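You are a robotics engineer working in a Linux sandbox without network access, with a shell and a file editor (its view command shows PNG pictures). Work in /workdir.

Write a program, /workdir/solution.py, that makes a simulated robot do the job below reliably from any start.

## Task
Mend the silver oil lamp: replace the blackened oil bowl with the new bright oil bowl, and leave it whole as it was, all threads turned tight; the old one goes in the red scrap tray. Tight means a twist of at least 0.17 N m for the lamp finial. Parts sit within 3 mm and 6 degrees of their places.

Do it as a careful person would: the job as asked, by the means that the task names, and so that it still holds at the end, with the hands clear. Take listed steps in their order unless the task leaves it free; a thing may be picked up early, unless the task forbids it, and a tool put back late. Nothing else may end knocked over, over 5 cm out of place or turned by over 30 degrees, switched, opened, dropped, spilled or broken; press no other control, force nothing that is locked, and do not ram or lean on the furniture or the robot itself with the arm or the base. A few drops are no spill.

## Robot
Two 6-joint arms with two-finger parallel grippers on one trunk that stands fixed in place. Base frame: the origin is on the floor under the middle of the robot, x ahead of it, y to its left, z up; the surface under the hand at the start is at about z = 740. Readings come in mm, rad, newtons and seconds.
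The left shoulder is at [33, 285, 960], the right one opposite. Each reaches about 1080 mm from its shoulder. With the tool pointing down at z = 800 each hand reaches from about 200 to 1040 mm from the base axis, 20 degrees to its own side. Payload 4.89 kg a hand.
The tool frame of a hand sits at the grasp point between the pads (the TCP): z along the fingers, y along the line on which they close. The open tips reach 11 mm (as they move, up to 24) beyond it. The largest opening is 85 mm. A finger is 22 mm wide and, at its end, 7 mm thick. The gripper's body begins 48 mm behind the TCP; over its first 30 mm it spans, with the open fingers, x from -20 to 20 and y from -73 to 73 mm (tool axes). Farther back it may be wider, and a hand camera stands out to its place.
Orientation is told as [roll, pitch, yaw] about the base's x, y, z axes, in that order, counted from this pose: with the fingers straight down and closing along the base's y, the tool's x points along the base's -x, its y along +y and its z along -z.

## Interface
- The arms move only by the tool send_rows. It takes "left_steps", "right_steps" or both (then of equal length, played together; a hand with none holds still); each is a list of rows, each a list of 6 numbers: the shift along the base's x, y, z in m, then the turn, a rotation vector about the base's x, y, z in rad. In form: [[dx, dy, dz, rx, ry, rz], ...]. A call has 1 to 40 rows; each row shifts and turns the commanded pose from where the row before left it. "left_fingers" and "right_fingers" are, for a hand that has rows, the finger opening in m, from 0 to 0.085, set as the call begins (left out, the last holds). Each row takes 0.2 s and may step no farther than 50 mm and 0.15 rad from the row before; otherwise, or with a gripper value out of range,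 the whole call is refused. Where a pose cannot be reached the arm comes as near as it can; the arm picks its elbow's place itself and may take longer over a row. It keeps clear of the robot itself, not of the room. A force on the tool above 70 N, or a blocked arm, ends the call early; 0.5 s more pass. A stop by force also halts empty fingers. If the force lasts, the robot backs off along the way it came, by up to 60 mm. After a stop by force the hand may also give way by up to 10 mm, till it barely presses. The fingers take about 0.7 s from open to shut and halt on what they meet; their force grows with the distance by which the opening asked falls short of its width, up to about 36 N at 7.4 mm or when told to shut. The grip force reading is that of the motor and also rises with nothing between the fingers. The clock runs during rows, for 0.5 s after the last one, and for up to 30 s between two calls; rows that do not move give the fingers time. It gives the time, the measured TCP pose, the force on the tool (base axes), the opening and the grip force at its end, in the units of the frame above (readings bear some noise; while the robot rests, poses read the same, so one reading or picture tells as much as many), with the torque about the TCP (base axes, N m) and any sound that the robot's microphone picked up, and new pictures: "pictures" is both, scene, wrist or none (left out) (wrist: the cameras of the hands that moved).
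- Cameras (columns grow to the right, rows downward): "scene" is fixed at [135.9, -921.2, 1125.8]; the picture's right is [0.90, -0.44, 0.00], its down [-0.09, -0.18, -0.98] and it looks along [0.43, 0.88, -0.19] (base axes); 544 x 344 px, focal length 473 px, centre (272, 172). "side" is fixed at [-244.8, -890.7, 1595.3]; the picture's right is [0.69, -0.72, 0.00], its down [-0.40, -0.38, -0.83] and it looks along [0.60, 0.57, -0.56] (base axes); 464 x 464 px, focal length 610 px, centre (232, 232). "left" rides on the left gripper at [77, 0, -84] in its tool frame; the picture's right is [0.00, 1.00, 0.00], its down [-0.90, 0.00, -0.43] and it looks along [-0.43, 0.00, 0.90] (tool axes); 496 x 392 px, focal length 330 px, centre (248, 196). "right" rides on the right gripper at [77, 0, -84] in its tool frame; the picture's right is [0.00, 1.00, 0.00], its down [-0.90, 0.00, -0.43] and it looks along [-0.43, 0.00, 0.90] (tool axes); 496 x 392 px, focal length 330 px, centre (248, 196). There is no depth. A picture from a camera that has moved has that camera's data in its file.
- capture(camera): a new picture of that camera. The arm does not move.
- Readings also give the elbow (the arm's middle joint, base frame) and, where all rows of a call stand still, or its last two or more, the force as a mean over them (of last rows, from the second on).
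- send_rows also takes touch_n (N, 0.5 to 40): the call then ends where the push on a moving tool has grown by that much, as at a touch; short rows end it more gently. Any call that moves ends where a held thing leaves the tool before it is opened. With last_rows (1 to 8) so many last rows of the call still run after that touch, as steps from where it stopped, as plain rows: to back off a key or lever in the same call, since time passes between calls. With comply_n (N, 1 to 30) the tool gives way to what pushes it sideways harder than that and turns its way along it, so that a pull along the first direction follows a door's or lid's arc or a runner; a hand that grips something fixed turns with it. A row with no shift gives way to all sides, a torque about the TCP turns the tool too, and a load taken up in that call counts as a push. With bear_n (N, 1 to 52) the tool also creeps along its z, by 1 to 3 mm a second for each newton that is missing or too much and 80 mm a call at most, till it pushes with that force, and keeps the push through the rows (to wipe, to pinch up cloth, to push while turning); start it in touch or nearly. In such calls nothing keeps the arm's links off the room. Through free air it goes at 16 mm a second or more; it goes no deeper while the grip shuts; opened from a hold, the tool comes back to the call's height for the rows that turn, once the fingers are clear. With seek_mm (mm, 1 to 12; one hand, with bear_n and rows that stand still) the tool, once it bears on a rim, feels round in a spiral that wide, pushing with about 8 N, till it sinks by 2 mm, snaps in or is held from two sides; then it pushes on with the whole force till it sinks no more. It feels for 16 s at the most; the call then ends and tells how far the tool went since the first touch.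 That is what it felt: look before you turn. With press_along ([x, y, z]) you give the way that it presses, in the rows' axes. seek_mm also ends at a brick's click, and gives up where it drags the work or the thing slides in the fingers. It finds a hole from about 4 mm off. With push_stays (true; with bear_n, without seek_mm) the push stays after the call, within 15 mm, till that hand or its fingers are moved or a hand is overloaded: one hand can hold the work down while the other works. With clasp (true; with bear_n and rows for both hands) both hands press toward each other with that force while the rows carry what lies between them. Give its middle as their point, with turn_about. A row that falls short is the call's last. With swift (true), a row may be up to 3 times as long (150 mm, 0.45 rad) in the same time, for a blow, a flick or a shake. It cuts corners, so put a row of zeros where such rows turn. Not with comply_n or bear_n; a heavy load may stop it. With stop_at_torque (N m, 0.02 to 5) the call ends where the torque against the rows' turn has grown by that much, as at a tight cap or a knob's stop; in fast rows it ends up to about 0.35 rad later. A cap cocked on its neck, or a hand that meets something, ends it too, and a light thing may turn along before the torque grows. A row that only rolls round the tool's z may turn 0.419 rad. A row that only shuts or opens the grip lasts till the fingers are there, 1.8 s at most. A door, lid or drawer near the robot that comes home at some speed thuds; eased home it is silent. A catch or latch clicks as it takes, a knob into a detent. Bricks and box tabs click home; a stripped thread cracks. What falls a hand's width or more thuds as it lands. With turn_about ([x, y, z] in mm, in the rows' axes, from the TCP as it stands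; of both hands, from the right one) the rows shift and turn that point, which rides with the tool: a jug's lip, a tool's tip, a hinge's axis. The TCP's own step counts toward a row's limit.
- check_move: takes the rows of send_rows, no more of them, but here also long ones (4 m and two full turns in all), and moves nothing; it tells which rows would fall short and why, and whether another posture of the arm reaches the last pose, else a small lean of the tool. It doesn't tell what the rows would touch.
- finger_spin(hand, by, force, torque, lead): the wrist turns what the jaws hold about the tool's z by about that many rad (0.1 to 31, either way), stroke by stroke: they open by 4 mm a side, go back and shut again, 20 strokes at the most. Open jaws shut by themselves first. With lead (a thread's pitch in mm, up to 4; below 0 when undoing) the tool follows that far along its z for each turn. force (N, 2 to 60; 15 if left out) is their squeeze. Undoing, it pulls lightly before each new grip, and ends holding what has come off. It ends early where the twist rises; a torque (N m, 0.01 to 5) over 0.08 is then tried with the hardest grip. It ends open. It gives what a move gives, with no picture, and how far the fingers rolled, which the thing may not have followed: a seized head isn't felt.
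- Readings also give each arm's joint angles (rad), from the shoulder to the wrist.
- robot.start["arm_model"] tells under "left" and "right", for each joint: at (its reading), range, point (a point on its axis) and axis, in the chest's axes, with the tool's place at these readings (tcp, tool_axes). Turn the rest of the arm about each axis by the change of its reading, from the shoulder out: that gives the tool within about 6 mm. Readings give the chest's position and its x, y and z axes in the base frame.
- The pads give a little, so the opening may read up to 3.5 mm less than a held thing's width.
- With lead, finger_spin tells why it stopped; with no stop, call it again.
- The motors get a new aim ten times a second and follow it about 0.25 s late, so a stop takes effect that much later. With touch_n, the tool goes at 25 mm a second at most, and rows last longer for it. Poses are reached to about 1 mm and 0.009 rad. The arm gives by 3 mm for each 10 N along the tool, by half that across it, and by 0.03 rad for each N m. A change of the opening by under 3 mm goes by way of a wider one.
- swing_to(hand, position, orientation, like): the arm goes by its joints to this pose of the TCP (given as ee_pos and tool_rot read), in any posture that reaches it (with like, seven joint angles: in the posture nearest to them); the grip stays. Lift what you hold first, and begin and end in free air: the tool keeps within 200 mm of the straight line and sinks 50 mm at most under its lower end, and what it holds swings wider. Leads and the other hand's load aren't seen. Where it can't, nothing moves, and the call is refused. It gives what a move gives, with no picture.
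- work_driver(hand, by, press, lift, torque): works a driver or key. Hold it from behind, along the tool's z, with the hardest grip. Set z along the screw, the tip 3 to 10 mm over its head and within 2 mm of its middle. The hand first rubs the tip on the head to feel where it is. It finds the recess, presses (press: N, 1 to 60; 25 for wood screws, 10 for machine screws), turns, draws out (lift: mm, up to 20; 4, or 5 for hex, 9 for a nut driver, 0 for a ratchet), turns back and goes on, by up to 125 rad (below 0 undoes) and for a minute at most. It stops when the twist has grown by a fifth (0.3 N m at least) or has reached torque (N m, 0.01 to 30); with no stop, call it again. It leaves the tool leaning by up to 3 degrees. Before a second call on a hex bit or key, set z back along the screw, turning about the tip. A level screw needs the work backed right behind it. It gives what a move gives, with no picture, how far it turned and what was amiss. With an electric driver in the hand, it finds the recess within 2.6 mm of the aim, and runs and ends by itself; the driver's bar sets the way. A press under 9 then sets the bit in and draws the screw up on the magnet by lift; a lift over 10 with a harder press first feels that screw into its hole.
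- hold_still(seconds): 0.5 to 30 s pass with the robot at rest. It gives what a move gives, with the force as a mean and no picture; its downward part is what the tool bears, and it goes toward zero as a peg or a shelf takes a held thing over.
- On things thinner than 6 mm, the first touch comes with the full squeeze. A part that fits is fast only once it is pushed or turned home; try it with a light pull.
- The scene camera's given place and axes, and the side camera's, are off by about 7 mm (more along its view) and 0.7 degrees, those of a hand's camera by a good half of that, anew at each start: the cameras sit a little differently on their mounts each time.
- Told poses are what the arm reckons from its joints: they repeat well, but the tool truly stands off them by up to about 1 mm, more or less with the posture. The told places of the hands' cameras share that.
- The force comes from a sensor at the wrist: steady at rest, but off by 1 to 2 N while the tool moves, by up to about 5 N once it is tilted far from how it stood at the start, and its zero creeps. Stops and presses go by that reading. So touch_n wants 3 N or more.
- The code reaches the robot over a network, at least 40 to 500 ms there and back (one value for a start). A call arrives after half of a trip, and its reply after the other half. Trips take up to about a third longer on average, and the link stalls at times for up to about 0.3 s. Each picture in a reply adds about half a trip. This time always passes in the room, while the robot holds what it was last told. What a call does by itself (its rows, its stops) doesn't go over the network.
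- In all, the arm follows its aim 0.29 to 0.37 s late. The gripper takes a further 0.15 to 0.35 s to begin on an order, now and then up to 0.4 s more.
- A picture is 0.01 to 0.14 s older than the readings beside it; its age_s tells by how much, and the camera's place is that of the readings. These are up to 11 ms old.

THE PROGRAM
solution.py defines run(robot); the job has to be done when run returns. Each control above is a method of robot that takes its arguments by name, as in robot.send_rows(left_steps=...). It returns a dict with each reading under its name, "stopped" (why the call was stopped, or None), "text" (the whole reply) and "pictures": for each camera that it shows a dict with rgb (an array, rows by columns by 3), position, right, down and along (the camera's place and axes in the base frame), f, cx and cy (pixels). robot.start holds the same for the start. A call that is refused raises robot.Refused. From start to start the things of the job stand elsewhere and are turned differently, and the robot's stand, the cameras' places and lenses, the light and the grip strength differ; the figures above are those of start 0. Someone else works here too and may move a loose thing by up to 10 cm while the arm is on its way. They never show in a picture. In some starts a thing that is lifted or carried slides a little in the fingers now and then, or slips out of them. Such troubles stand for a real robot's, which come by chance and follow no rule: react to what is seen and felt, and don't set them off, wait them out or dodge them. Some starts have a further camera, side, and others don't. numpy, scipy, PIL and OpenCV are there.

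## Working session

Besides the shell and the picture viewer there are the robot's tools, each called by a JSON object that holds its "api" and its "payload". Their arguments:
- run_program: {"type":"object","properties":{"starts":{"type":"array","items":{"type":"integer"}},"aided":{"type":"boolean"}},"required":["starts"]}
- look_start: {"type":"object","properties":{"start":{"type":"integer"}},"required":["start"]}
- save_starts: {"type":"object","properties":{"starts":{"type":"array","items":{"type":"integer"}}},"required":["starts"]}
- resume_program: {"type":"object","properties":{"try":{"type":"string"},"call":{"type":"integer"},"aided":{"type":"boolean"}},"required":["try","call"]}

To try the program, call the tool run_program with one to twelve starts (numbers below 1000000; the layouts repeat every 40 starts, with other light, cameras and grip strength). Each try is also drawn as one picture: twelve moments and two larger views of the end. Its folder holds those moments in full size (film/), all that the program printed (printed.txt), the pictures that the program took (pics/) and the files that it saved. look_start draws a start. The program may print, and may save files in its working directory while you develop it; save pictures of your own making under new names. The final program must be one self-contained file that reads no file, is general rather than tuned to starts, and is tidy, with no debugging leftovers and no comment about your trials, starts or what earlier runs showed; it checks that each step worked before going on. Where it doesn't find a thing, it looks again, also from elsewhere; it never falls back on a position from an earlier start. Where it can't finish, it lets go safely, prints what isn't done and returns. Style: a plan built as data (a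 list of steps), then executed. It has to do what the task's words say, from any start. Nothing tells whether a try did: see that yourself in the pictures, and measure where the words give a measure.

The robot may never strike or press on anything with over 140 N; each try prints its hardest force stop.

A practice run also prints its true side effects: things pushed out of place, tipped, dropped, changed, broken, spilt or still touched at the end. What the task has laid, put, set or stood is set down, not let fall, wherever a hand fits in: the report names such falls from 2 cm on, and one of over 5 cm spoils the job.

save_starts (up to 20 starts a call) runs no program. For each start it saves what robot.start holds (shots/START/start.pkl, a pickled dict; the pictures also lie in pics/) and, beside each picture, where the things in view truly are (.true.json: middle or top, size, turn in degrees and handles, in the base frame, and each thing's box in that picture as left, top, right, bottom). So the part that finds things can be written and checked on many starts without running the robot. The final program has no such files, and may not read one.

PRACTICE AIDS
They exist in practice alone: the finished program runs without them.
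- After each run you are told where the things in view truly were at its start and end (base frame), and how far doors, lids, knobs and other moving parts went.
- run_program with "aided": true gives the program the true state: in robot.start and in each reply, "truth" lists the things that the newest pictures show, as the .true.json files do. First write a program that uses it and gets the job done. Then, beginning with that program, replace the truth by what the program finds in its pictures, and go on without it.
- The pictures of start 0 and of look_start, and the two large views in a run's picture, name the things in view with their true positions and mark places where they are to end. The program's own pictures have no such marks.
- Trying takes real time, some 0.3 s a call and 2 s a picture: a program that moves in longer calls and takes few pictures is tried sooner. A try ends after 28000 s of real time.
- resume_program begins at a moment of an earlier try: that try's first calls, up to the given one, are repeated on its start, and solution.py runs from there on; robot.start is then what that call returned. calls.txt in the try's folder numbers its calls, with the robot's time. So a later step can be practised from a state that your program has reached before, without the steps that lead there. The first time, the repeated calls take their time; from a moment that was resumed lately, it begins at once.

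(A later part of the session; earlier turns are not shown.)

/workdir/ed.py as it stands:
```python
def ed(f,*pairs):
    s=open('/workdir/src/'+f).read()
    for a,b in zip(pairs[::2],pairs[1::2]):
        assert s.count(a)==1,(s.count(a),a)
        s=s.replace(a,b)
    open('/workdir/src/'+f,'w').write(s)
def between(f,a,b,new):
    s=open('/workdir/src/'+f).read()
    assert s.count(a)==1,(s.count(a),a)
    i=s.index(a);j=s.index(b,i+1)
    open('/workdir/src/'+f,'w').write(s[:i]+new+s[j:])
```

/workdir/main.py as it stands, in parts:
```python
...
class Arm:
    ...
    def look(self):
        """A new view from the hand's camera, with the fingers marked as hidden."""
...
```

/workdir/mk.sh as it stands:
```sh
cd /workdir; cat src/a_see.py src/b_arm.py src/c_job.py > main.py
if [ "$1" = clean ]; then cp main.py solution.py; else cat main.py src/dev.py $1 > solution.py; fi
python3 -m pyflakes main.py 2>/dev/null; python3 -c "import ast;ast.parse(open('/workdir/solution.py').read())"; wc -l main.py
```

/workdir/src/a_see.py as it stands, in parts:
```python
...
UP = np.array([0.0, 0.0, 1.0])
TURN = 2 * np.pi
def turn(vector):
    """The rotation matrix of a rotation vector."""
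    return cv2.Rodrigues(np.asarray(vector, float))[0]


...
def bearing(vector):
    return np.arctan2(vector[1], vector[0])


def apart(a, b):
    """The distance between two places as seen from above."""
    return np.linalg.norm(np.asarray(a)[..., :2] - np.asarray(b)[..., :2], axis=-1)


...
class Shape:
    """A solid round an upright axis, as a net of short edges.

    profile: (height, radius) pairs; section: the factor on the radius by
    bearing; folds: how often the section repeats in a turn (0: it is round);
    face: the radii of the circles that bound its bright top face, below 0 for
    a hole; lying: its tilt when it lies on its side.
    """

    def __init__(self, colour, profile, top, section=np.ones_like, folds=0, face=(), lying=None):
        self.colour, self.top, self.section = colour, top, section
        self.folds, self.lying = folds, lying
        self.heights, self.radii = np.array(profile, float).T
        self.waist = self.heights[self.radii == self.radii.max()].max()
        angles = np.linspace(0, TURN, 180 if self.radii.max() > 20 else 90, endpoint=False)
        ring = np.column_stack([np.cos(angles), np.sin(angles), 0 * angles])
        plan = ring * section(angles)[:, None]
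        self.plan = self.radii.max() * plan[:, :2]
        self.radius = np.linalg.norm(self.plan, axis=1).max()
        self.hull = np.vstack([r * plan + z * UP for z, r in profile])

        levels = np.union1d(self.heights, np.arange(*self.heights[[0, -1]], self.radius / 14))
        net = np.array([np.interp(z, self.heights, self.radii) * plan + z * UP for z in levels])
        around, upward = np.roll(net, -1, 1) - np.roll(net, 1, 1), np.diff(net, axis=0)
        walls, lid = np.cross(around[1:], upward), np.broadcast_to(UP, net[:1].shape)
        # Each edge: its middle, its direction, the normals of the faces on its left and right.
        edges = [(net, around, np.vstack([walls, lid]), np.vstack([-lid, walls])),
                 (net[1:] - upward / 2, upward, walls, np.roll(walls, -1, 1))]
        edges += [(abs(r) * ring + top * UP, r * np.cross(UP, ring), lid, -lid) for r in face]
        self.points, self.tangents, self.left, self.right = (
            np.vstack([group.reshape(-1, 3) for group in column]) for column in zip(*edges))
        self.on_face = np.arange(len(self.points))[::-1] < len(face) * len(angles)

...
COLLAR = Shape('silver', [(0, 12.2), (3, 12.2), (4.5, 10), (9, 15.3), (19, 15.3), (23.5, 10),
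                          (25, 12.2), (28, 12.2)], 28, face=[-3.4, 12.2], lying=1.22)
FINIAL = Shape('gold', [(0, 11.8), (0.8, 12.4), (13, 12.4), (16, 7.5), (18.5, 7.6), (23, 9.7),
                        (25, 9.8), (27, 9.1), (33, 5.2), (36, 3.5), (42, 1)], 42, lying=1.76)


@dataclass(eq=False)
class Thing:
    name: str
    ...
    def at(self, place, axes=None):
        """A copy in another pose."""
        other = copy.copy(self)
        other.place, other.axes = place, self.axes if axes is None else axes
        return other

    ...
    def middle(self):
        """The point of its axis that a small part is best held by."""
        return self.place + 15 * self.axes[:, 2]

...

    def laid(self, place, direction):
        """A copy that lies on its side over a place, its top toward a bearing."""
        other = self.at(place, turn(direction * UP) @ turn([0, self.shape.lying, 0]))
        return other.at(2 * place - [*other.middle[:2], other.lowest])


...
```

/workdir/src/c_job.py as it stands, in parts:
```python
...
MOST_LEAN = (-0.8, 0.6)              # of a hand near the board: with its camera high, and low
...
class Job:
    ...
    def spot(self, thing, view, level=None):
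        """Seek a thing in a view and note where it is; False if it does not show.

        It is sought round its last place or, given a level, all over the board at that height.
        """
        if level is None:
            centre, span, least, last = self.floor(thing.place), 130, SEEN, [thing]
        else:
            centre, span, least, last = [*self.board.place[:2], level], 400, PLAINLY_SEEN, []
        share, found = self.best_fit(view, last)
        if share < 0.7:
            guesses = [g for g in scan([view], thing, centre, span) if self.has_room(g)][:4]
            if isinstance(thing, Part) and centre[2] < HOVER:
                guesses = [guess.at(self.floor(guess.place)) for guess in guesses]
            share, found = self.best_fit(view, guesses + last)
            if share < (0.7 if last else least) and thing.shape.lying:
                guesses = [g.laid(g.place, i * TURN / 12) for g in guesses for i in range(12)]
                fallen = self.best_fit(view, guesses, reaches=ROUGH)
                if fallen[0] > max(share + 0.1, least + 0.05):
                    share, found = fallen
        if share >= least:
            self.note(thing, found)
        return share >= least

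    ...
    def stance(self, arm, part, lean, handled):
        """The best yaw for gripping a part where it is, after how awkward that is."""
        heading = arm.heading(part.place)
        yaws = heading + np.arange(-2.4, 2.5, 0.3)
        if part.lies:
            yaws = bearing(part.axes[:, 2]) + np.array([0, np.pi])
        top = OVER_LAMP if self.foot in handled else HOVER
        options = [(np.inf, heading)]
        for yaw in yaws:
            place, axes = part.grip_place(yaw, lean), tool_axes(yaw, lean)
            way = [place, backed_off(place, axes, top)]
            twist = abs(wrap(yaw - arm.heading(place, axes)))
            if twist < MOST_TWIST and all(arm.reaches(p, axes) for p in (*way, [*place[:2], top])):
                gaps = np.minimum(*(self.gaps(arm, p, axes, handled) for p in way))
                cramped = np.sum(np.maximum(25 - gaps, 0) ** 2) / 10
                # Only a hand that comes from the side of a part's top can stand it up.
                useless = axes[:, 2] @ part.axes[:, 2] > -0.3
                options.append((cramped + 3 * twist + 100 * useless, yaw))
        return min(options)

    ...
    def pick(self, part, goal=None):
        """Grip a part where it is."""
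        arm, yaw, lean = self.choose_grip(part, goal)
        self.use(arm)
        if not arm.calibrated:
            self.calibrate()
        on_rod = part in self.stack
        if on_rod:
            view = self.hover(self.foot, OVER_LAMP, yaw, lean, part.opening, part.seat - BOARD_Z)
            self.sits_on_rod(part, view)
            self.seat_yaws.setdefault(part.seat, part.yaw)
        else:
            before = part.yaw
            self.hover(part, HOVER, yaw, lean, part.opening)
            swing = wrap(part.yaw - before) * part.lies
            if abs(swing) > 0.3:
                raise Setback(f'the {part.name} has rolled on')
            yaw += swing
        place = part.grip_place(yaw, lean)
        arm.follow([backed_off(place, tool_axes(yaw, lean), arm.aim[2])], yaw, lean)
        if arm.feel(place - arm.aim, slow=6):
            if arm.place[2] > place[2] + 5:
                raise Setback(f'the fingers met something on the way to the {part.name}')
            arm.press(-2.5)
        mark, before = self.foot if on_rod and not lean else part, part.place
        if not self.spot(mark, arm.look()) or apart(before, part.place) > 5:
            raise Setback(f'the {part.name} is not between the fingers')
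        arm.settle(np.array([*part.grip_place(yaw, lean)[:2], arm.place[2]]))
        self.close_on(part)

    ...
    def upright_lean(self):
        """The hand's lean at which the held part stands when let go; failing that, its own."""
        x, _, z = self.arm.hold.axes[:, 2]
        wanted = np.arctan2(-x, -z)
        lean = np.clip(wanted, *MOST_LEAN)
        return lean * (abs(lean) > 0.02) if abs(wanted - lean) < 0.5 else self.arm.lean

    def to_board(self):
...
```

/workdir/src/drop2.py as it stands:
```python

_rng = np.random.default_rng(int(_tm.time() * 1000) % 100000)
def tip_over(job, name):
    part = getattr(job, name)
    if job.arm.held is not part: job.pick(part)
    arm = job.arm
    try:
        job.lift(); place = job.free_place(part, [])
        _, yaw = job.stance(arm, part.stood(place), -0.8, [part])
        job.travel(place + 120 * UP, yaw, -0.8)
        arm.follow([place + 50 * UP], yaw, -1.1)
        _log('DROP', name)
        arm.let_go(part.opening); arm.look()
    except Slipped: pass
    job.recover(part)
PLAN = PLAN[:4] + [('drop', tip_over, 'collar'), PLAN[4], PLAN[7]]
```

{"api": "run_program", "payload": {"starts": [21,23,24,26,27,28], "aided": true}}

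```text
start 21: the program ran to its end; ended at 301 s after 137 calls; force stops 0; side effects: none; picture: runs/018_start21/film.png
truly, at the start (base frame, mm): lamp foot middle [810.0, 17.0, 846.0], turned -76.0 degrees; lamp stem middle [810.0, 17.0, 825.0], turned -76.0 degrees; bright oil bowl middle [916.0, 148.0, 769.0], turned -81.0 degrees; fluted lamp collar middle [810.0, 17.0, 914.0], turned -76.0 degrees; lamp finial middle [810.0, 17.0, 949.0], turned -76.0 degrees; blackened oil bowl middle [810.0, 17.0, 883.0], turned -76.0 degrees; scrap tray top [1001.0, -74.0, 756.0], turned -45.0 degrees
truly, at the end (base frame, mm): lamp foot middle [810.0, 17.0, 846.0], turned -75.0 degrees; lamp stem middle [810.0, 17.0, 825.0], turned -75.0 degrees; bright oil bowl middle [916.0, 148.0, 769.0], turned -81.0 degrees; fluted lamp collar middle [810.0, 17.0, 914.0], turned -1.0 degrees; lamp finial middle [691.0, 113.0, 773.0], turned -108.0 degrees; blackened oil bowl middle [810.0, 17.0, 883.0], turned -75.0 degrees; scrap tray top [1001.0, -74.0, 756.0], turned -45.0 degrees; blue work board middle [894.0, 46.0, 746.0], turned -45.0 degrees; red scrap tray middle [1001.0, -74.0, 764.0], turned -45.0 degrees; lamp leaflet middle [1116.0, 253.0, 873.0], turned -38.0 degrees
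300 The lamp is mended and the blackened bowl is in the scrap tray.

start 23: the program ran to its end; ended at 399 s after 199 calls; force stops 0; side effects: none; picture: runs/018_start23/film.png
truly, at the start (base frame, mm): lamp foot middle [333.0, 10.0, 846.0], turned -59.0 degrees; lamp stem middle [333.0, 10.0, 825.0], turned -59.0 degrees; bright oil bowl middle [535.0, 1.0, 769.0], turned -93.0 degrees; fluted lamp collar middle [333.0, 10.0, 914.0], turned -59.0 degrees; lamp finial middle [333.0, 10.0, 949.0], turned -59.0 degrees; blackened oil bowl middle [333.0, 10.0, 883.0], turned -59.0 degrees; scrap tray top [405.0, -210.0, 756.0], turned -90.0 degrees; blue work t-shirt middle [599.0, 391.0, 790.0], its own corners (two of the hem, then the upper outer ends) [[556.0, 292.0, 746.0], [574.0, 324.0, 745.0], [639.0, 294.0, 774.0], [624.0, 294.0, 748.0]], the middle of its top edge [620.0, 450.0, 822.0], 13% lying open; red scrap tray middle [405.0, -210.0, 764.0], turned -90.0 degrees; washing basket middle [685.0, 394.0, 770.0], turned -90.0 degrees; folded blue t-shirt middle [646.0, -536.0, 769.0], turned -89.0 degrees
truly, at the end (base frame, mm): lamp foot middle [333.0, 11.0, 846.0], turned -59.0 degrees; lamp stem middle [333.0, 11.0, 825.0], turned -59.0 degrees; bright oil bowl middle [535.0, 1.0, 769.0], turned -93.0 degrees; fluted lamp collar middle [322.0, 175.0, 767.0], turned 55.0 degrees; lamp finial middle [295.0, -98.0, 773.0], turned 145.0 degrees; blackened oil bowl middle [333.0, 11.0, 883.0], turned -59.0 degrees; scrap tray top [405.0, -210.0, 756.0], turned -90.0 degrees; folded blue t-shirt middle [646.0, -536.0, 769.0], turned -89.0 degrees
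277 Setback: the collar lies on its side.
286 Setback: the collar is not between the fingers.
298 Setback: the collar is not between the fingers.
311 Setback: the collar is not between the fingers.
324 Setback: the collar is not between the fingers.
336 Setback: the collar is not between the fingers.
348 Setback: the collar is not between the fingers.
361 Setback: the collar is not between the fingers.
373 Setback: the collar is not between the fingers.
385 Setback: the collar is not between the fingers.
385 Stopped: the collar is not between the fingers.
385 Not done: stand the collar on the board; put the collar back on the rod.

start 24: the program ran to its end; ended at 263 s after 137 calls; force stops 0; side effects: none; picture: runs/018_start24/film.png
truly, at the start (base frame, mm): lamp foot middle [341.0, -34.0, 846.0], turned -112.0 degrees; lamp stem middle [341.0, -34.0, 825.0], turned -112.0 degrees; bright oil bowl middle [394.0, 132.0, 769.0], turned -89.0 degrees; fluted lamp collar middle [341.0, -34.0, 914.0], turned -112.0 degrees; lamp finial middle [341.0, -34.0, 949.0], turned -112.0 degrees; blackened oil bowl middle [341.0, -34.0, 883.0], turned -112.0 degrees; scrap tray top [405.0, -210.0, 756.0], turned -90.0 degrees; blue work t-shirt middle [599.0, 390.0, 790.0], its own corners (two of the hem, then the upper outer ends) [[556.0, 291.0, 746.0], [575.0, 324.0, 745.0], [639.0, 294.0, 774.0], [624.0, 294.0, 748.0]], the middle of its top edge [620.0, 449.0, 822.0], 13% lying open; red scrap tray middle [405.0, -210.0, 764.0], turned -90.0 degrees; lamp leaflet middle [748.0, 29.0, 873.0], turned -100.0 degrees
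truly, at the end (base frame, mm): lamp foot middle [342.0, -34.0, 846.0], turned -112.0 degrees; lamp stem middle [342.0, -34.0, 825.0], turned -112.0 degrees; bright oil bowl middle [394.0, 132.0, 769.0], turned -89.0 degrees; fluted lamp collar middle [537.0, 70.0, 767.0], turned 15.0 degrees; lamp finial middle [493.0, -34.0, 773.0], turned -153.0 degrees; blackened oil bowl middle [342.0, -34.0, 883.0], turned -112.0 degrees; scrap tray top [405.0, -210.0, 756.0], turned -90.0 degrees; folded blue t-shirt middle [645.0, -536.0, 769.0], turned -90.0 degrees
256 Stopped: the collar is nowhere to be seen.
256 Not done: drop; stand the collar on the board; put the collar back on the rod.

start 26: the program ran to its end; ended at 268 s after 148 calls; force stops 0; side effects: none; picture: runs/018_start26/film.png
truly, at the start (base frame, mm): lamp foot middle [470.0, -57.0, 846.0], turned -77.0 degrees; lamp stem middle [470.0, -57.0, 825.0], turned -77.0 degrees; bright oil bowl middle [495.0, 148.0, 769.0], turned -112.0 degrees; fluted lamp collar middle [470.0, -57.0, 914.0], turned -77.0 degrees; lamp finial middle [470.0, -57.0, 949.0], turned -77.0 degrees; blackened oil bowl middle [470.0, -57.0, 883.0], turned -77.0 degrees; scrap tray top [405.0, -210.0, 756.0], turned -90.0 degrees; lamp leaflet middle [716.0, 17.0, 873.0], turned -85.0 degrees; red scrap tray middle [405.0, -210.0, 764.0], turned -90.0 degrees; blue work t-shirt middle [599.0, 390.0, 790.0], its own corners (two of the hem, then the upper outer ends) [[556.0, 291.0, 746.0], [575.0, 324.0, 745.0], [639.0, 294.0, 774.0], [624.0, 294.0, 748.0]], the middle of its top edge [620.0, 449.0, 822.0], 13% lying open; blue work board middle [415.0, -50.0, 746.0], turned -90.0 degrees
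truly, at the end (base frame, mm): lamp foot middle [470.0, -57.0, 846.0], turned -77.0 degrees; lamp stem middle [470.0, -57.0, 825.0], turned -77.0 degrees; bright oil bowl middle [495.0, 148.0, 769.0], turned -112.0 degrees; fluted lamp collar middle [470.0, -57.0, 914.0], turned 83.0 degrees; lamp finial middle [330.0, -2.0, 773.0], turned -114.0 degrees; blackened oil bowl middle [470.0, -57.0, 883.0], turned -77.0 degrees; scrap tray top [405.0, -210.0, 756.0], turned -90.0 degrees; blue work board middle [415.0, -50.0, 746.0], turned -90.0 degrees; red scrap tray middle [405.0, -210.0, 764.0], turned -90.0 degrees; lamp leaflet middle [716.0, 17.0, 873.0], turned -85.0 degrees
268 The lamp is mended and the blackened bowl is in the scrap tray.

start 27: the program ran to its end; ended at 324 s after 140 calls; force stops 0; side effects: none; picture: runs/018_start27/film.png
truly, at the start (base frame, mm): lamp foot middle [536.0, -115.0, 846.0], turned -87.0 degrees; lamp stem middle [536.0, -115.0, 825.0], turned -87.0 degrees; bright oil bowl middle [476.0, 21.0, 769.0], turned 38.0 degrees; fluted lamp collar middle [536.0, -115.0, 914.0], turned -87.0 degrees; lamp finial middle [536.0, -115.0, 949.0], turned -87.0 degrees; blackened oil bowl middle [536.0, -115.0, 883.0], turned -87.0 degrees; scrap tray top [505.0, -260.0, 756.0], turned -90.0 degrees; red scrap tray middle [505.0, -260.0, 764.0], turned -90.0 degrees
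truly, at the end (base frame, mm): lamp foot middle [537.0, -115.0, 846.0], turned -87.0 degrees; lamp stem middle [537.0, -115.0, 825.0], turned -87.0 degrees; bright oil bowl middle [476.0, 21.0, 769.0], turned 38.0 degrees; fluted lamp collar middle [586.0, 135.0, 767.0], turned -136.0 degrees; lamp finial middle [616.0, 10.0, 773.0], turned -145.0 degrees; blackened oil bowl middle [537.0, -115.0, 883.0], turned -87.0 degrees; scrap tray top [505.0, -260.0, 756.0], turned -90.0 degrees
317 Stopped: the collar is nowhere to be seen.
317 Not done: drop; stand the collar on the board; put the collar back on the rod.

start 28: the program ran to its end; ended at 266 s after 141 calls; force stops 0; side effects: none; picture: runs/018_start28/film.png
truly, at the start (base frame, mm): lamp foot middle [410.0, -165.0, 846.0], turned -92.0 degrees; lamp stem middle [410.0, -165.0, 825.0], turned -92.0 degrees; bright oil bowl middle [381.0, -10.0, 769.0], turned 25.0 degrees; fluted lamp collar middle [410.0, -165.0, 914.0], turned -92.0 degrees; lamp finial middle [410.0, -165.0, 949.0], turned -92.0 degrees; blackened oil bowl middle [410.0, -165.0, 883.0], turned -92.0 degrees; scrap tray top [405.0, -310.0, 756.0], turned -90.0 degrees; red scrap tray middle [405.0, -310.0, 764.0], turned -90.0 degrees; folded blue t-shirt middle [646.0, -636.0, 769.0], turned -89.0 degrees; lamp leaflet middle [706.0, -207.0, 873.0], turned -85.0 degrees; folded blue t-shirt middle [659.0, -633.0, 749.0], turned -91.0 degrees
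truly, at the end (base frame, mm): lamp foot middle [410.0, -165.0, 846.0], turned -92.0 degrees; lamp stem middle [410.0, -165.0, 825.0], turned -92.0 degrees; bright oil bowl middle [381.0, -10.0, 769.0], turned 25.0 degrees; fluted lamp collar middle [410.0, -164.0, 914.0], turned 71.0 degrees; lamp finial middle [504.0, -59.0, 773.0], turned -164.0 degrees; blackened oil bowl middle [410.0, -165.0, 883.0], turned -92.0 degrees; scrap tray top [405.0, -310.0, 756.0], turned -90.0 degrees; blue work board middle [415.0, -150.0, 746.0], turned -90.0 degrees; red scrap tray middle [405.0, -310.0, 764.0], turned -90.0 degrees; lamp leaflet middle [706.0, -207.0, 873.0], turned -85.0 degrees
266 The lamp is mended and the blackened bowl is in the scrap tray.
```

```bash
cd /workdir; for s in 24 27; do echo == $s; sed -n '/DROP/,$p' runs/018_start$s/log.txt | grep -v "^ *[0-9.]* *#[0-9]* [lr] " | cut -c1-170 | head -24; done; echo == 23; sed -n '/DROP/,$p' runs/018_start23/log.txt | cut -c1-200 | head -90
```

```text
== 24
 195.3 DROP collar
 196.9 #102 PIC 16 foot 342,-34,752 y-112 t0; new 394,132,752 y-89 t0; col 537,70,747 y15 t92; fin 493,-34,752 y-153 t0; old 342,-34,866 y-112 t0; tray 405,-210,752 y-90 
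 196.9 >recover collar [516.9  87.9 792.7] y-31.3 t63.4
 198.3  >seek_fallen collar [516.9  87.9 792.7] y-31.3 t63.4
 200.0   #105 PIC 17 foot 342,-34,752 y-112 t0; new 394,132,752 y-89 t0; col 537,70,747 y15 t92; fin 493,-34,752 y-153 t0; old 342,-34,866 y-112 t0; tray 405,-210,752 y-9
 200.0   <best_fit (0.03, collar [519.1  86.9 752. ] y-31.3 t0.0)
 200.0   <best_fit (0.30, collar [535.3  70.1 752. ] y-31.3 t0.0)
 200.0   <best_fit (0.40, collar [539.9  56.9 763.5] y-160.2 t69.9)
 200.0   >search collar [516.9  87.9 752. ] y-31.3 t0.0
 209.1    #109 PIC 18 foot 342,-34,752 y-112 t0; new 394,132,752 y-89 t0; col 537,70,747 y15 t92; fin 493,-34,752 y-153 t0; old 342,-34,866 y-112 t0; tray 405,-210,752 y-
 209.1    <best_fit (0.47, collar [538.2  66.8 752. ] y-31.3 t0.0)
 209.1    <best_fit (0.53, collar [551.9  60.7 763.5] y-112.5 t69.9)
 212.5    #111 PIC 19 foot 342,-34,752 y-112 t0; new 394,132,752 y-89 t0; col 537,70,747 y15 t92; fin 493,-34,752 y-153 t0; old 342,-34,866 y-112 t0; tray 405,-210,752 y-
 212.5    <best_fit (0.37, collar [550.8  65.8 752. ] y-31.3 t0.0)
 212.5    <best_fit (0.52, collar [551.2  78.7 763.5] y-48.5 t69.9)
 216.4    #113 PIC 20 foot 342,-34,752 y-112 t0; new 394,132,752 y-89 t0; col 537,70,747 y15 t92; fin 493,-34,752 y-153 t0; old 342,-34,866 y-112 t0; tray 405,-210,752 y-
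 216.4    <best_fit (0.39, collar [539.3  65.  752. ] y-31.3 t0.0)
 216.4    <best_fit (0.47, collar [551.5  73.1 763.5] y-60.2 t69.9)
 220.9    #115 PIC 21 foot 342,-34,752 y-112 t0; new 394,132,752 y-89 t0; col 537,70,747 y15 t92; fin 493,-34,752 y-153 t0; old 342,-34,866 y-112 t0; tray 405,-210,752 y-
 220.9    <best_fit (0.31, collar [537.1  70.6 752. ] y-31.3 t0.0)
 220.9    <best_fit (0.59, collar [545.2  60.  763.5] y-160.1 t69.9)
 225.8    #118 PIC 22 foot 342,-34,752 y-112 t0; new 394,132,752 y-89 t0; col 537,70,747 y15 t92; fin 493,-34,752 y-153 t0; old 342,-34,866 y-112 t0; tray 405,-210,752 y-
 225.8    <best_fit (0.40, collar [537.9  70.9 752. ] y-31.3 t0.0)
 225.8    <best_fit (0.55, collar [535.   80.6 763.5] y10.4 t69.9)
== 27
 246.0 DROP collar
 248.2 #108 PIC 16 foot 537,-115,752 y-87 t0; new 476,21,752 y38 t0; col 586,135,747 y-136 t92; fin 616,10,752 y-145 t0; old 537,-115,866 y-87 t0; tray 505,-260,752 y-90 
 248.2 >recover collar [572.3 146.8 791.2] y31.1 t63.0
 250.5  >seek_fallen collar [572.3 146.8 791.2] y31.1 t63.0
 252.6   #111 PIC 17 foot 537,-115,752 y-87 t0; new 476,21,752 y38 t0; col 586,135,747 y-136 t92; fin 616,10,752 y-145 t0; old 537,-115,866 y-87 t0; tray 505,-260,752 y-9
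 252.6   <best_fit (0.08, collar [572.8 145.6 752. ] y31.1 t0.0)
 252.6   <best_fit (0.33, collar [584.7 136.  752. ] y31.1 t0.0)
 252.6   <best_fit (0.36, collar [587.7 152.1 763.5] y-6.0 t69.9)
 252.6   >search collar [572.3 146.8 752. ] y31.1 t0.0
 263.0    #115 PIC 18 foot 537,-115,752 y-87 t0; new 476,21,752 y38 t0; col 586,135,747 y-136 t92; fin 616,10,752 y-145 t0; old 537,-115,866 y-87 t0; tray 505,-260,752 y-
 263.0    <best_fit (0.44, collar [589.2 134.1 752. ] y31.1 t0.0)
 263.0    <best_fit (0.57, collar [604.5 134.  763.5] y-90.2 t69.9)
 267.8    #117 PIC 19 foot 537,-115,752 y-87 t0; new 476,21,752 y38 t0; col 586,135,747 y-136 t92; fin 616,10,752 y-145 t0; old 537,-115,866 y-87 t0; tray 505,-260,752 y-
 267.8    <best_fit (0.38, collar [585.9 135.3 752. ] y31.1 t0.0)
 267.8    <best_fit (0.52, collar [574.2 132.3 763.5] y109.4 t69.9)
 271.9    #119 PIC 20 foot 537,-115,752 y-87 t0; new 476,21,752 y38 t0; col 586,135,747 y-136 t92; fin 616,10,752 y-145 t0; old 537,-115,866 y-87 t0; tray 505,-260,752 y-
 271.9    <best_fit (0.50, collar [590.1 134.8 752. ] y31.1 t0.0)
 271.9    <best_fit (0.61, collar [576.1 129.5 763.5] y110.1 t69.9)
 277.1    #121 PIC 21 foot 537,-115,752 y-87 t0; new 476,21,752 y38 t0; col 586,135,747 y-136 t92; fin 616,10,752 y-145 t0; old 537,-115,866 y-87 t0; tray 505,-260,752 y-
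 282.1    #123 PIC 22 foot 537,-115,752 y-87 t0; new 476,21,752 y38 t0; col 586,135,747 y-136 t92; fin 616,10,752 y-145 t0; old 537,-115,866 y-87 t0; tray 505,-260,752 y-
 282.1    <best_fit (0.34, collar [587.8 136.  752. ] y31.1 t0.0)
 282.1    <best_fit (0.52, collar [594.9 128.3 763.5] y-133.7 t69.9)
 286.8    #125 PIC 23 foot 537,-115,752 y-87 t0; new 476,21,752 y38 t0; col 586,135,747 y-136 t92; fin 616,10,752 y-145 t0; old 537,-115,866 y-87 t0; tray 505,-260,752 y-
 286.8    <best_fit (0.45, collar [585.7 137.6 752. ] y31.1 t0.0)
== 23
 236.7 DROP collar
 238.4 #119 r 2 [0. 0. 0.] 0.00 fingers=0.0448 -> [314.  163.8 801.8] j7 0.22 F [ 3.3  2.4 -2. ] Tz 0.14 w 45.0
 238.4 #120 PIC 20 foot 333,11,752 y-59 t0; new 535,1,752 y-93 t0; col 308,141,748 y-8 t70; fin 295,-98,752 y145 t0; old 333,11,866 y-59 t0; tray 405,-210,752 y-90 t0;
 238.4 >recover collar [293.9 156.5 790.7] y87.5 t62.9
 239.9  #121 r 2 [0. 0. 0.] 0.00 fingers=0.0448 -> [314.  163.8 801.8] j7 0.22 F [ 3.3  2.1 -1.8] Tz 0.09 w 45.0
 239.9  >seek_fallen collar [293.9 156.5 790.7] y87.5 t62.9
 241.7   #122 r 5 [ 0.  0. 55.] 0.00 -> [314.2 163.7 857. ] j7 0.22 F [ 2.4  2.5 -2.9] Tz 0.16 w 45.0
 241.7   #123 PIC 21 foot 333,11,752 y-59 t0; new 535,1,752 y-93 t0; col 308,141,748 y-8 t70; fin 295,-98,752 y145 t0; old 333,11,866 y-59 t0; tray 405,-210,752 y-90 t0;
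 241.7   <best_fit (0.07, collar [294.7 156.  752. ] y87.5 t0.0)
 241.7   <best_fit (0.30, collar [305.3 141.5 752. ] y87.5 t0.0)
 241.7   <best_fit (0.60, collar [295.8 142.7 763.5] y82.7 t69.9)
 241.7 >carry collar to_board
 241.7  >pick collar [295.8 142.7 763.5] y82.7 t69.9 None
 246.3   #124 r 13 [ -4.2 -23.1   0. ] -0.48 fingers=0.0448 -> [309.5 140.5 857.1] j7 1.06 F [-0.6 -0.2  0. ] Tz -0.01 w 45.0
 247.3   #125 r 1 [0. 0. 0.] 0.00 touch_n=4.5 -> [309.5 140.5 857. ] j7 1.06 F [-1.1 -0.3 -0.5] Tz 0.0 w 45.0
 247.3   #126 PIC 22 foot 333,11,752 y-59 t0; new 535,1,752 y-93 t0; col 308,141,748 y-8 t70; fin 295,-98,752 y145 t0; old 333,11,866 y-59 t0; tray 405,-210,752 y-90 t0;
 247.3   <best_fit (0.88, collar [294.3 142.5 763.5] y82.5 t69.9)
 249.2   #127 r 4 [-1.5 -0.2  0. ] -0.00 -> [308.7 140.8 857.2] j7 1.06 F [-0.7 -0.6  0.2] Tz -0.01 w 45.0
 254.0   #128 r 20 [  0.    0.  -80.5] 0.00 touch_n=4.5 -> [308.6 140.4 776.1] j7 1.06 F [ 0.  -0.7 -0.2] Tz 0.01 w 45.0
 254.0   #129 PIC 23 foot 333,11,752 y-59 t0; new 535,1,752 y-93 t0; col 308,141,748 y-8 t70; fin 295,-98,752 y145 t0; old 333,11,866 y-59 t0; tray 405,-210,752 y-90 t0;
 254.0   <best_fit (0.45, collar [294.6 142.7 763.5] y82.1 t69.9)
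 254.0   <best_fit (0.45, collar [294.6 142.7 763.5] y82.1 t69.9)
 254.0   <best_fit (0.45, collar [294.6 142.8 763.5] y82.0 t69.9)
 257.4   #130 r 2 [0.  0.2 0. ] 0.00 -> [308.6 140.4 776.2] j7 1.06 F [-0.7 -0.5  0.2] Tz 0.01 w 45.0
 259.2   #131 r 3 [0. 0. 0.] 0.00 fingers=0.0 -> [308.6 140.4 776.3] j7 1.07 F [-1.2 -0.3  0.3] Tz 0.0 w 31.6
 259.2   #132 PIC 24 foot 333,11,752 y-59 t0; new 535,1,752 y-93 t0; col 308,141,748 y-8 t70; fin 295,-98,752 y145 t0; old 333,11,866 y-59 t0; tray 405,-210,752 y-90 t0;
 259.2   <best_fit (0.37, collar [294.7 142.3 763.5] y82.3 t69.9)
 259.2  HOLD collar [14.1 -0.  12.9] [-93.8  -0.3 -34.7]
 261.8  #133 r 7 [ 0.   0.  80.5] 0.00 -> [308.3 139.7 857.4] j7 1.07 F [-0.3 -0.1  0. ] Tz -0.01 w 31.6
 261.8  >to_board
 265.0   #134 r 12 [ 1.4 17.2  0. ] 1.08 -> [309.6 158.  857. ] j7 0.01 F [-0.3 -0.2 -0.4] Tz 0.0 w 31.6
 266.0   #135 r 1 [0. 0. 0.] 0.00 touch_n=4.5 -> [309.6 158.  856.9] j7 0.00 F [-0.7 -0.7  0.3] Tz -0.01 w 31.6
 266.0   #136 PIC 25 foot 333,11,752 y-59 t0; new 535,1,752 y-93 t0; col 309,158,829 y55 t70; fin 295,-98,752 y145 t0; old 333,11,866 y-59 t0; tray 405,-210,752 y-90 t0;
 266.0    <best_fit (0.41, collar [301.3 146.6 843.9] y144.6 t69.7)
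 266.0    <best_fit (0.47, collar [302.8 148.6 841.5] y145.0 t65.2)
 266.0   HOLD collar [14.1 -0.  13. ] [-93.8   0.4 -34.7]
 266.0   <study_hold True
 266.0   >set_down [314. 164. 752.]
 268.1    #137 r 4 [12.7 17.4  0. ] 0.00 -> [322.6 175.2 856.4] j7 -0.00 F [ 0.2  0.4 -0.7] Tz 0.01 w 31.6
 273.7    #138 r 28 [  0.   0. -88.] 0.00 touch_n=3.5 -> [322.5 175.4 776.2] j7 -0.00 F [0.1 0.5 1.5] Tz 0.01 w 31.6 stopped in row 24 (right hand): the force on the tool changed by as much as was ask
 275.3    #139 r 2 [0. 0. 0.] 0.00 fingers=0.0448 -> [322.4 175.4 776.2] j7 -0.00 F [-0.2  0.9  0.9] Tz 0.01 w 45.3
 277.3    #140 r 6 [ 0.   0.  80.8] 0.00 -> [322.1 175.1 857. ] j7 -0.00 F [-1.  -0.5 -0.1] Tz 0.0 w 45.3
 277.3    #141 PIC 26 foot 333,11,752 y-59 t0; new 535,1,752 y-93 t0; col 322,175,748 y55 t70; fin 295,-98,752 y145 t0; old 333,11,866 y-59 t0; tray 405,-210,752 y-90 t0;
 277.3    <best_fit (0.87, collar [314.4 164.  763.2] y144.8 t69.7)
 277.3 PRINT Setback: the collar lies on its side.
 277.3 >carry collar to_board
 277.3  >pick collar [314.4 164.  763.2] y144.8 t69.7 None
 279.3   #142 r 4 [0.1 0.  0. ] 0.01 fingers=0.0448 -> [322.1 175.1 856.9] j7 -0.00 F [-0.1 -0.7  0. ] Tz 0.0 w 45.3
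 279.3   #143 PIC 27 foot 333,11,752 y-59 t0; new 535,1,752 y-93 t0; col 322,175,748 y55 t70; fin 295,-98,752 y145 t0; old 333,11,866 y-59 t0; tray 405,-210,752 y-90 t0;
 279.3   <best_fit (0.88, collar [314.3 163.9 763.2] y144.8 t69.7)
 281.3   #144 r 4 [ 0.  -0.1  0. ] -0.00 -> [322.1 175.1 856.9] j7 -0.00 F [0.1 0.  0.5] Tz 0.01 w 45.3
 286.1   #145 r 20 [  0.    0.  -80.7] 0.00 touch_n=4.5 -> [322.1 175.1 776.4] j7 -0.00 F [-0.5  0.1 -0.2] Tz 0.01 w 45.3
 286.1   #146 PIC 28 foot 333,11,752 y-59 t0; new 535,1,752 y-93 t0; col 322,175,748 y55 t70; fin 295,-98,752 y145 t0; old 333,11,866 y-59 t0; tray 405,-210,752 y-90 t0;
 286.1   <best_fit (0.34, collar [314.2 164.1 763.2] y144.7 t69.7)
 286.1   <best_fit (0.34, collar [314.2 164.1 763.2] y144.7 t69.7)
 286.1   <best_fit (0.34, collar [314.1 163.9 763.5] y144.4 t69.9)
 286.1 PRINT Setback: the collar is not between the fingers.
 286.1 >carry collar to_board
 286.1  >pick collar [314.3 163.9 763.2] y144.8 t69.7 None
 290.1   #147 r 6 [ 0.   0.  80.7] 0.00 -> [321.9 174.7 857.1] j7 -0.00 F [ 0.3 -0.7 -0.1] Tz 0.0 w 45.3
 291.7   #148 r 4 [0. 0. 0.] 0.00 fingers=0.0448 -> [321.9 174.7 857.1] j7 -0.00 F [ 0.5 -1.  -0.3] Tz 0.0 w 45.3
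 291.7   #149 PIC 29 foot 333,11,752 y-59 t0; new 535,1,752 y-93 t0; col 322,175,748 y55 t70; fin 295,-98,752 y145 t0; old 333,11,866 y-59 t0; tray 405,-210,752 y-90 t0;
 291.7   <best_fit (0.85, collar [314.5 164.  763.2] y145.1 t69.7)
 293.7   #150 r 4 [0.1 0.1 0. ] 0.01 -> [321.9 174.7 857. ] j7 -0.01 F [-0.4 -0.5 -0.3] Tz 0.01 w 45.3
 298.5   #151 r 20 [  0.    0.  -80.7] 0.00 touch_n=4.5 -> [322.9 175.3 776.3] j7 -0.01 F [-0.6 -0.2  0.3] Tz 0.01 w 45.3
 298.5   #152 PIC 30 foot 333,11,752 y-59 t0; new 535,1,752 y-93 t0; col 322,175,748 y55 t70; fin 295,-98,752 y145 t0; old 333,11,866 y-59 t0; tray 405,-210,752 y-90 t0;
 298.5   <best_fit (0.35, collar [314.4 164.  763.2] y144.6 t69.7)
 298.5   <best_fit (0.35, collar [314.4 164.  763.2] y144.6 t69.7)
 298.5   <best_fit (0.36, collar [314.3 163.8 763.5] y144.5 t69.9)
 298.5 PRINT Setback: the collar is not between the fingers.
 298.5 >carry collar to_board
 298.5  >pick collar [314.5 164.  763.2] y145.1 t69.7 None
 302.5   #153 r 6 [ 0.   0.  80.7] 0.00 -> [322.5 174.8 857. ] j7 -0.01 F [ 0.  -0.6 -0.9] Tz -0.01 w 45.3
 304.1   #154 r 4 [0. 0. 0.] 0.00 fingers=0.0448 -> [322.5 174.8 856.9] j7 -0.01 F [ 0.3 -0.6 -0.3] Tz 0.0 w 45.3
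 304.1   #155 PIC 31 foot 333,11,752 y-59 t0; new 535,1,752 y-93 t0; col 322,175,748 y55 t70; fin 295,-98,752 y145 t0; old 333,11,866 y-59 t0; tray 405,-210,752 y-90 t0;
 304.1   <best_fit (0.88, collar [314.4 163.6 763.2] y144.5 t69.7)
 306.1   #156 r 4 [ 0.  -0.4  0. ] -0.01 -> [322.5 174.8 856.9] j7 -0.00 F [ 0.5 -0.5 -0.4] Tz -0.01 w 45.3
 310.9   #157 r 20 [  0.    0.  -80.7] 0.00 touch_n=4.5 -> [322.6 174.7 776.3] j7 -0.00 F [-1.1 -0.2  0. ] Tz -0.01 w 45.3
 310.9   #158 PIC 32 foot 333,11,752 y-59 t0; new 535,1,752 y-93 t0; col 322,175,748 y55 t70; fin 295,-98,752 y145 t0; old 333,11,866 y-59 t0; tray 405,-210,752 y-90 t0;
 310.9   <best_fit (0.35, collar [314.6 163.9 763.2] y144.5 t69.7)
 310.9   <best_fit (0.35, collar [314.6 163.9 763.2] y144.5 t69.7)
 310.9   <best_fit (0.35, collar [314.4 163.7 763.5] y144.6 t69.9)
 310.9 PRINT Setback: the collar is not between the fingers.
 310.9 >carry collar to_board
 310.9  >pick collar [314.4 163.6 763.2] y144.5 t69.7 None
 314.7   #159 r 6 [ 0.   0.  80.7] 0.00 -> [322.2 174.6 857.2] j7 -0.00 F [ 0.2 -0.4  0.2] Tz -0.02 w 45.3
 316.3   #160 r 4 [0. 0. 0.] 0.00 fingers=0.0448 -> [322.2 174.6 857.1] j7 -0.00 F [ 0.  -0.8  0.9] Tz -0.01 w 45.3
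 317.3   #161 r 1 [0. 0. 0.] 0.00 touch_n=4.5 -> [322.2 174.6 857.1] j7 -0.00 F [ 0.3 -0.4  0.9] Tz -0.02 w 45.3
 317.3   #162 PIC 33 foot 333,11,752 y-59 t0; new 535,1,752 y-93 t0; col 322,175,748 y55 t70; fin 295,-98,752 y145 t0; old 333,11,866 y-59 t0; tray 405,-210,752 y-90 t0;
 317.3   <best_fit (0.87, collar [314.6 163.7 763.2] y144.9 t69.7)
```

```bash
cd /workdir && python3 - <<'E'
from ed import *
ed('a_see.py',"a hole; lying: its tilt when it lies on its side.","a hole; lying: the tilts at which it rests on its side.",
"face=(), lying=None):","face=(), lying=()):",
"lying=1.22)","lying=[1.22, 1.57])","lying=1.76)","lying=[1.76])",
"""    def laid(self, place, direction):
        \"\"\"A copy that lies on its side over a place, its top toward a bearing.\"\"\"
        other = self.at(place, turn(direction * UP) @ turn([0, self.shape.lying, 0]))
        return other.at(2 * place - [*other.middle[:2], other.lowest])
""","""    def toppled(self):
        \"\"\"Copies that lie on their side where it stands, in all directions.\"\"\"
        for tilt, direction in itertools.product(self.shape.lying, np.arange(12) * TURN / 12):
            other = self.at(self.place, turn(direction * UP) @ turn([0, tilt, 0]))
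            yield other.at(2 * self.place - [*other.middle[:2], other.lowest])
""")
ed('c_job.py',"""                guesses = [g.laid(g.place, i * TURN / 12) for g in guesses for i in range(12)]
""","""                guesses = [lying for guess in guesses for lying in guess.toppled()]
""",
"""                # Only a hand that comes from the side of a part's top can stand it up.
                useless = axes[:, 2] @ part.axes[:, 2] > -0.3
                options.append((cramped + 3 * twist + 100 * useless, yaw))
""","""                _, tilt_left = righting_lean(part.axes[:, 2] @ axes)
                options.append((cramped + 3 * twist + 150 * min(tilt_left, 1), yaw))
""",
"""        x, _, z = self.arm.hold.axes[:, 2]
        wanted = np.arctan2(-x, -z)
        lean = np.clip(wanted, *MOST_LEAN)
        return lean * (abs(lean) > 0.02) if abs(wanted - lean) < 0.5 else self.arm.lean
""","""        lean, tilt_left = righting_lean(self.arm.hold.axes[:, 2])
        return lean * (abs(lean) > 0.02) if tilt_left < 0.5 else self.arm.lean
""",
"""@dataclass(eq=False)
class Part(Thing):""","""def righting_lean(top):
    \"\"\"The lean that best rights a held part, and the tilt left. top: its axis in the tool frame.\"\"\"
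    wanted = np.arctan2(-top[0], -top[2])
    lean = np.clip(wanted, *MOST_LEAN)
    return lean, abs(wanted - lean)


@dataclass(eq=False)
class Part(Thing):""",
"        if not self.spot(mark, arm.look()) or apart(before, part.place) > 5:",
"        if not (part.lies or self.spot(mark, arm.look())) or apart(before, part.place) > 5:")
E
sed -i "s/PLAN = PLAN\[:4\] + .*/PLAN = PLAN[:3] + [('drop', tip_over, 'finial'), PLAN[3], ('drop', tip_over, 'collar'), PLAN[4], PLAN[7], PLAN[8]]/" src/drop2.py; sh mk.sh src/drop2.py
```

```text
1273 main.py
```

{"api": "run_program", "payload": {"starts": [23,24,27,29,41], "aided": true}}

```text
start 23: the program ran to its end; ended at 455 s after 220 calls; force stops 0; side effects: lamp finial is still touched; picture: runs/019_start23/film.png
truly, at the start (base frame, mm): lamp foot middle [333.0, 10.0, 846.0], turned -59.0 degrees; lamp stem middle [333.0, 10.0, 825.0], turned -59.0 degrees; bright oil bowl middle [535.0, 1.0, 769.0], turned -93.0 degrees; fluted lamp collar middle [333.0, 10.0, 914.0], turned -59.0 degrees; lamp finial middle [333.0, 10.0, 949.0], turned -59.0 degrees; blackened oil bowl middle [333.0, 10.0, 883.0], turned -59.0 degrees; scrap tray top [405.0, -210.0, 756.0], turned -90.0 degrees; blue work t-shirt middle [599.0, 391.0, 790.0], its own corners (two of the hem, then the upper outer ends) [[556.0, 292.0, 746.0], [574.0, 324.0, 745.0], [639.0, 294.0, 774.0], [624.0, 294.0, 748.0]], the middle of its top edge [620.0, 450.0, 822.0], 13% lying open; red scrap tray middle [405.0, -210.0, 764.0], turned -90.0 degrees; washing basket middle [685.0, 394.0, 770.0], turned -90.0 degrees; folded blue t-shirt middle [646.0, -536.0, 769.0], turned -89.0 degrees
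truly, at the end (base frame, mm): lamp foot middle [333.0, 11.0, 846.0], turned -59.0 degrees; lamp stem middle [333.0, 11.0, 825.0], turned -59.0 degrees; bright oil bowl middle [535.0, 1.0, 769.0], turned -93.0 degrees; fluted lamp collar middle [334.0, 11.0, 914.0], turned 2.0 degrees; lamp finial middle [333.0, 11.0, 955.0], turned -51.0 degrees; blackened oil bowl middle [333.0, 11.0, 883.0], turned -59.0 degrees; scrap tray top [405.0, -210.0, 756.0], turned -90.0 degrees; blue work board middle [415.0, -50.0, 746.0], turned -90.0 degrees; red scrap tray middle [405.0, -210.0, 764.0], turned -90.0 degrees; lamp leaflet middle [739.0, -3.0, 873.0], turned -78.0 degrees
187 Setback: the finial is not as it was last seen.
272 Setback: the collar has rolled on.
420 Setback: the finial needs a new grip.
455 The lamp is mended and the blackened bowl is in the scrap tray.

start 24: the program ran to its end; ended at 360 s after 188 calls; force stops 0; side effects: lamp finial is still touched; picture: runs/019_start24/film.png
truly, at the start (base frame, mm): lamp foot middle [341.0, -34.0, 846.0], turned -112.0 degrees; lamp stem middle [341.0, -34.0, 825.0], turned -112.0 degrees; bright oil bowl middle [394.0, 132.0, 769.0], turned -89.0 degrees; fluted lamp collar middle [341.0, -34.0, 914.0], turned -112.0 degrees; lamp finial middle [341.0, -34.0, 949.0], turned -112.0 degrees; blackened oil bowl middle [341.0, -34.0, 883.0], turned -112.0 degrees; scrap tray top [405.0, -210.0, 756.0], turned -90.0 degrees; blue work t-shirt middle [599.0, 390.0, 790.0], its own corners (two of the hem, then the upper outer ends) [[556.0, 291.0, 746.0], [575.0, 324.0, 745.0], [639.0, 294.0, 774.0], [624.0, 294.0, 748.0]], the middle of its top edge [620.0, 449.0, 822.0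], 13% lying open; red scrap tray middle [405.0, -210.0, 764.0], turned -90.0 degrees; lamp leaflet middle [748.0, 29.0, 873.0], turned -100.0 degrees
truly, at the end (base frame, mm): lamp foot middle [342.0, -33.0, 846.0], turned -112.0 degrees; lamp stem middle [342.0, -33.0, 825.0], turned -112.0 degrees; bright oil bowl middle [394.0, 132.0, 769.0], turned -89.0 degrees; fluted lamp collar middle [342.0, -33.0, 914.0], turned 108.0 degrees; lamp finial middle [342.0, -34.0, 955.0], turned 102.0 degrees; blackened oil bowl middle [342.0, -33.0, 883.0], turned -112.0 degrees; scrap tray top [405.0, -211.0, 756.0], turned -90.0 degrees; blue work board middle [415.0, -50.0, 746.0], turned -90.0 degrees; red scrap tray middle [405.0, -211.0, 764.0], turned -90.0 degrees; lamp leaflet middle [748.0, 29.0, 873.0], turned -100.0 degrees
360 The lamp is mended and the blackened bowl is in the scrap tray.

start 27: the program ran to its end; ended at 532 s after 217 calls; force stops 0; side effects: lamp finial is still touched; picture: runs/019_start27/film.png
truly, at the start (base frame, mm): lamp foot middle [536.0, -115.0, 846.0], turned -87.0 degrees; lamp stem middle [536.0, -115.0, 825.0], turned -87.0 degrees; bright oil bowl middle [476.0, 21.0, 769.0], turned 38.0 degrees; fluted lamp collar middle [536.0, -115.0, 914.0], turned -87.0 degrees; lamp finial middle [536.0, -115.0, 949.0], turned -87.0 degrees; blackened oil bowl middle [536.0, -115.0, 883.0], turned -87.0 degrees; scrap tray top [505.0, -260.0, 756.0], turned -90.0 degrees; red scrap tray middle [505.0, -260.0, 764.0], turned -90.0 degrees
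truly, at the end (base frame, mm): lamp foot middle [537.0, -115.0, 846.0], turned -87.0 degrees; lamp stem middle [537.0, -115.0, 825.0], turned -87.0 degrees; bright oil bowl middle [476.0, 21.0, 769.0], turned 38.0 degrees; fluted lamp collar middle [538.0, -115.0, 914.0], turned -109.0 degrees; lamp finial middle [537.0, -115.0, 955.0], turned 154.0 degrees; blackened oil bowl middle [537.0, -115.0, 883.0], turned -87.0 degrees; scrap tray top [505.0, -260.0, 756.0], turned -90.0 degrees; blue work board middle [515.0, -100.0, 746.0], turned -90.0 degrees; red scrap tray middle [505.0, -260.0, 764.0], turned -90.0 degrees; lamp leaflet middle [817.0, -31.0, 873.0], turned -89.0 degrees
221 Setback: the finial is not as it was last seen.
255 Setback: the finial lies on its side.
399 Setback: the collar has rolled on.
532 The lamp is mended and the blackened bowl is in the scrap tray.

start 29: the program ran to its end; ended at 381 s after 192 calls; force stops 0; side effects: lamp finial is still touched; picture: runs/019_start29/film.png
truly, at the start (base frame, mm): lamp foot middle [340.0, -4.0, 846.0], turned -108.0 degrees; lamp stem middle [340.0, -4.0, 825.0], turned -108.0 degrees; bright oil bowl middle [520.0, 122.0, 769.0], turned 146.0 degrees; fluted lamp collar middle [340.0, -4.0, 914.0], turned -108.0 degrees; lamp finial middle [340.0, -4.0, 949.0], turned -108.0 degrees; blackened oil bowl middle [340.0, -4.0, 883.0], turned -108.0 degrees; scrap tray top [405.0, -160.0, 756.0], turned -90.0 degrees; lamp leaflet middle [709.0, 30.0, 873.0], turned -90.0 degrees; blue work t-shirt middle [599.0, 440.0, 790.0], its own corners (two of the hem, then the upper outer ends) [[556.0, 341.0, 746.0], [575.0, 374.0, 745.0], [639.0, 344.0, 774.0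], [624.0, 344.0, 748.0]], the middle of its top edge [620.0, 499.0, 822.0], 13% lying open; red scrap tray middle [405.0, -160.0, 764.0], turned -90.0 degrees
truly, at the end (base frame, mm): lamp foot middle [340.0, -4.0, 846.0], turned -108.0 degrees; lamp stem middle [340.0, -4.0, 825.0], turned -108.0 degrees; bright oil bowl middle [520.0, 122.0, 769.0], turned 146.0 degrees; fluted lamp collar middle [341.0, -4.0, 914.0], turned 32.0 degrees; lamp finial middle [340.0, -4.0, 955.0], turned -78.0 degrees; blackened oil bowl middle [340.0, -4.0, 883.0], turned -108.0 degrees; scrap tray top [405.0, -160.0, 756.0], turned -90.0 degrees; blue work board middle [415.0, 0.0, 746.0], turned -90.0 degrees; red scrap tray middle [405.0, -160.0, 764.0], turned -90.0 degrees; lamp leaflet middle [709.0, 30.0, 873.0], turned -90.0 degrees
381 The lamp is mended and the blackened bowl is in the scrap tray.

start 41: the program ran to its end; ended at 478 s after 208 calls; force stops 0; side effects: lamp finial is still touched; picture: runs/019_start41/film.png
truly, at the start (base frame, mm): lamp foot middle [428.0, -153.0, 846.0], turned -66.0 degrees; lamp stem middle [428.0, -153.0, 825.0], turned -66.0 degrees; bright oil bowl middle [517.0, -2.0, 769.0], turned -29.0 degrees; fluted lamp collar middle [428.0, -153.0, 914.0], turned -66.0 degrees; lamp finial middle [428.0, -153.0, 949.0], turned -66.0 degrees; blackened oil bowl middle [428.0, -153.0, 883.0], turned -66.0 degrees; scrap tray top [505.0, -310.0, 756.0], turned -90.0 degrees; red scrap tray middle [505.0, -310.0, 764.0], turned -90.0 degrees
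truly, at the end (base frame, mm): lamp foot middle [429.0, -153.0, 846.0], turned -66.0 degrees; lamp stem middle [429.0, -153.0, 825.0], turned -66.0 degrees; bright oil bowl middle [517.0, -2.0, 769.0], turned -29.0 degrees; fluted lamp collar middle [429.0, -154.0, 914.0], turned -26.0 degrees; lamp finial middle [429.0, -153.0, 955.0], turned 65.0 degrees; blackened oil bowl middle [429.0, -153.0, 883.0], turned -66.0 degrees; scrap tray top [505.0, -310.0, 756.0], turned -90.0 degrees; blue work board middle [515.0, -150.0, 746.0], turned -90.0 degrees; red scrap tray middle [505.0, -310.0, 764.0], turned -90.0 degrees; lamp leaflet middle [850.0, -99.0, 873.0], turned -96.0 degrees
196 Setback: the finial is not as it was last seen.
354 Setback: the collar slipped out of the fingers.
477 The lamp is mended and the blackened bowl is in the scrap tray.
```

```bash
cd /workdir && sh mk.sh && cp -r src src_bak2
```

```text
1273 main.py
```

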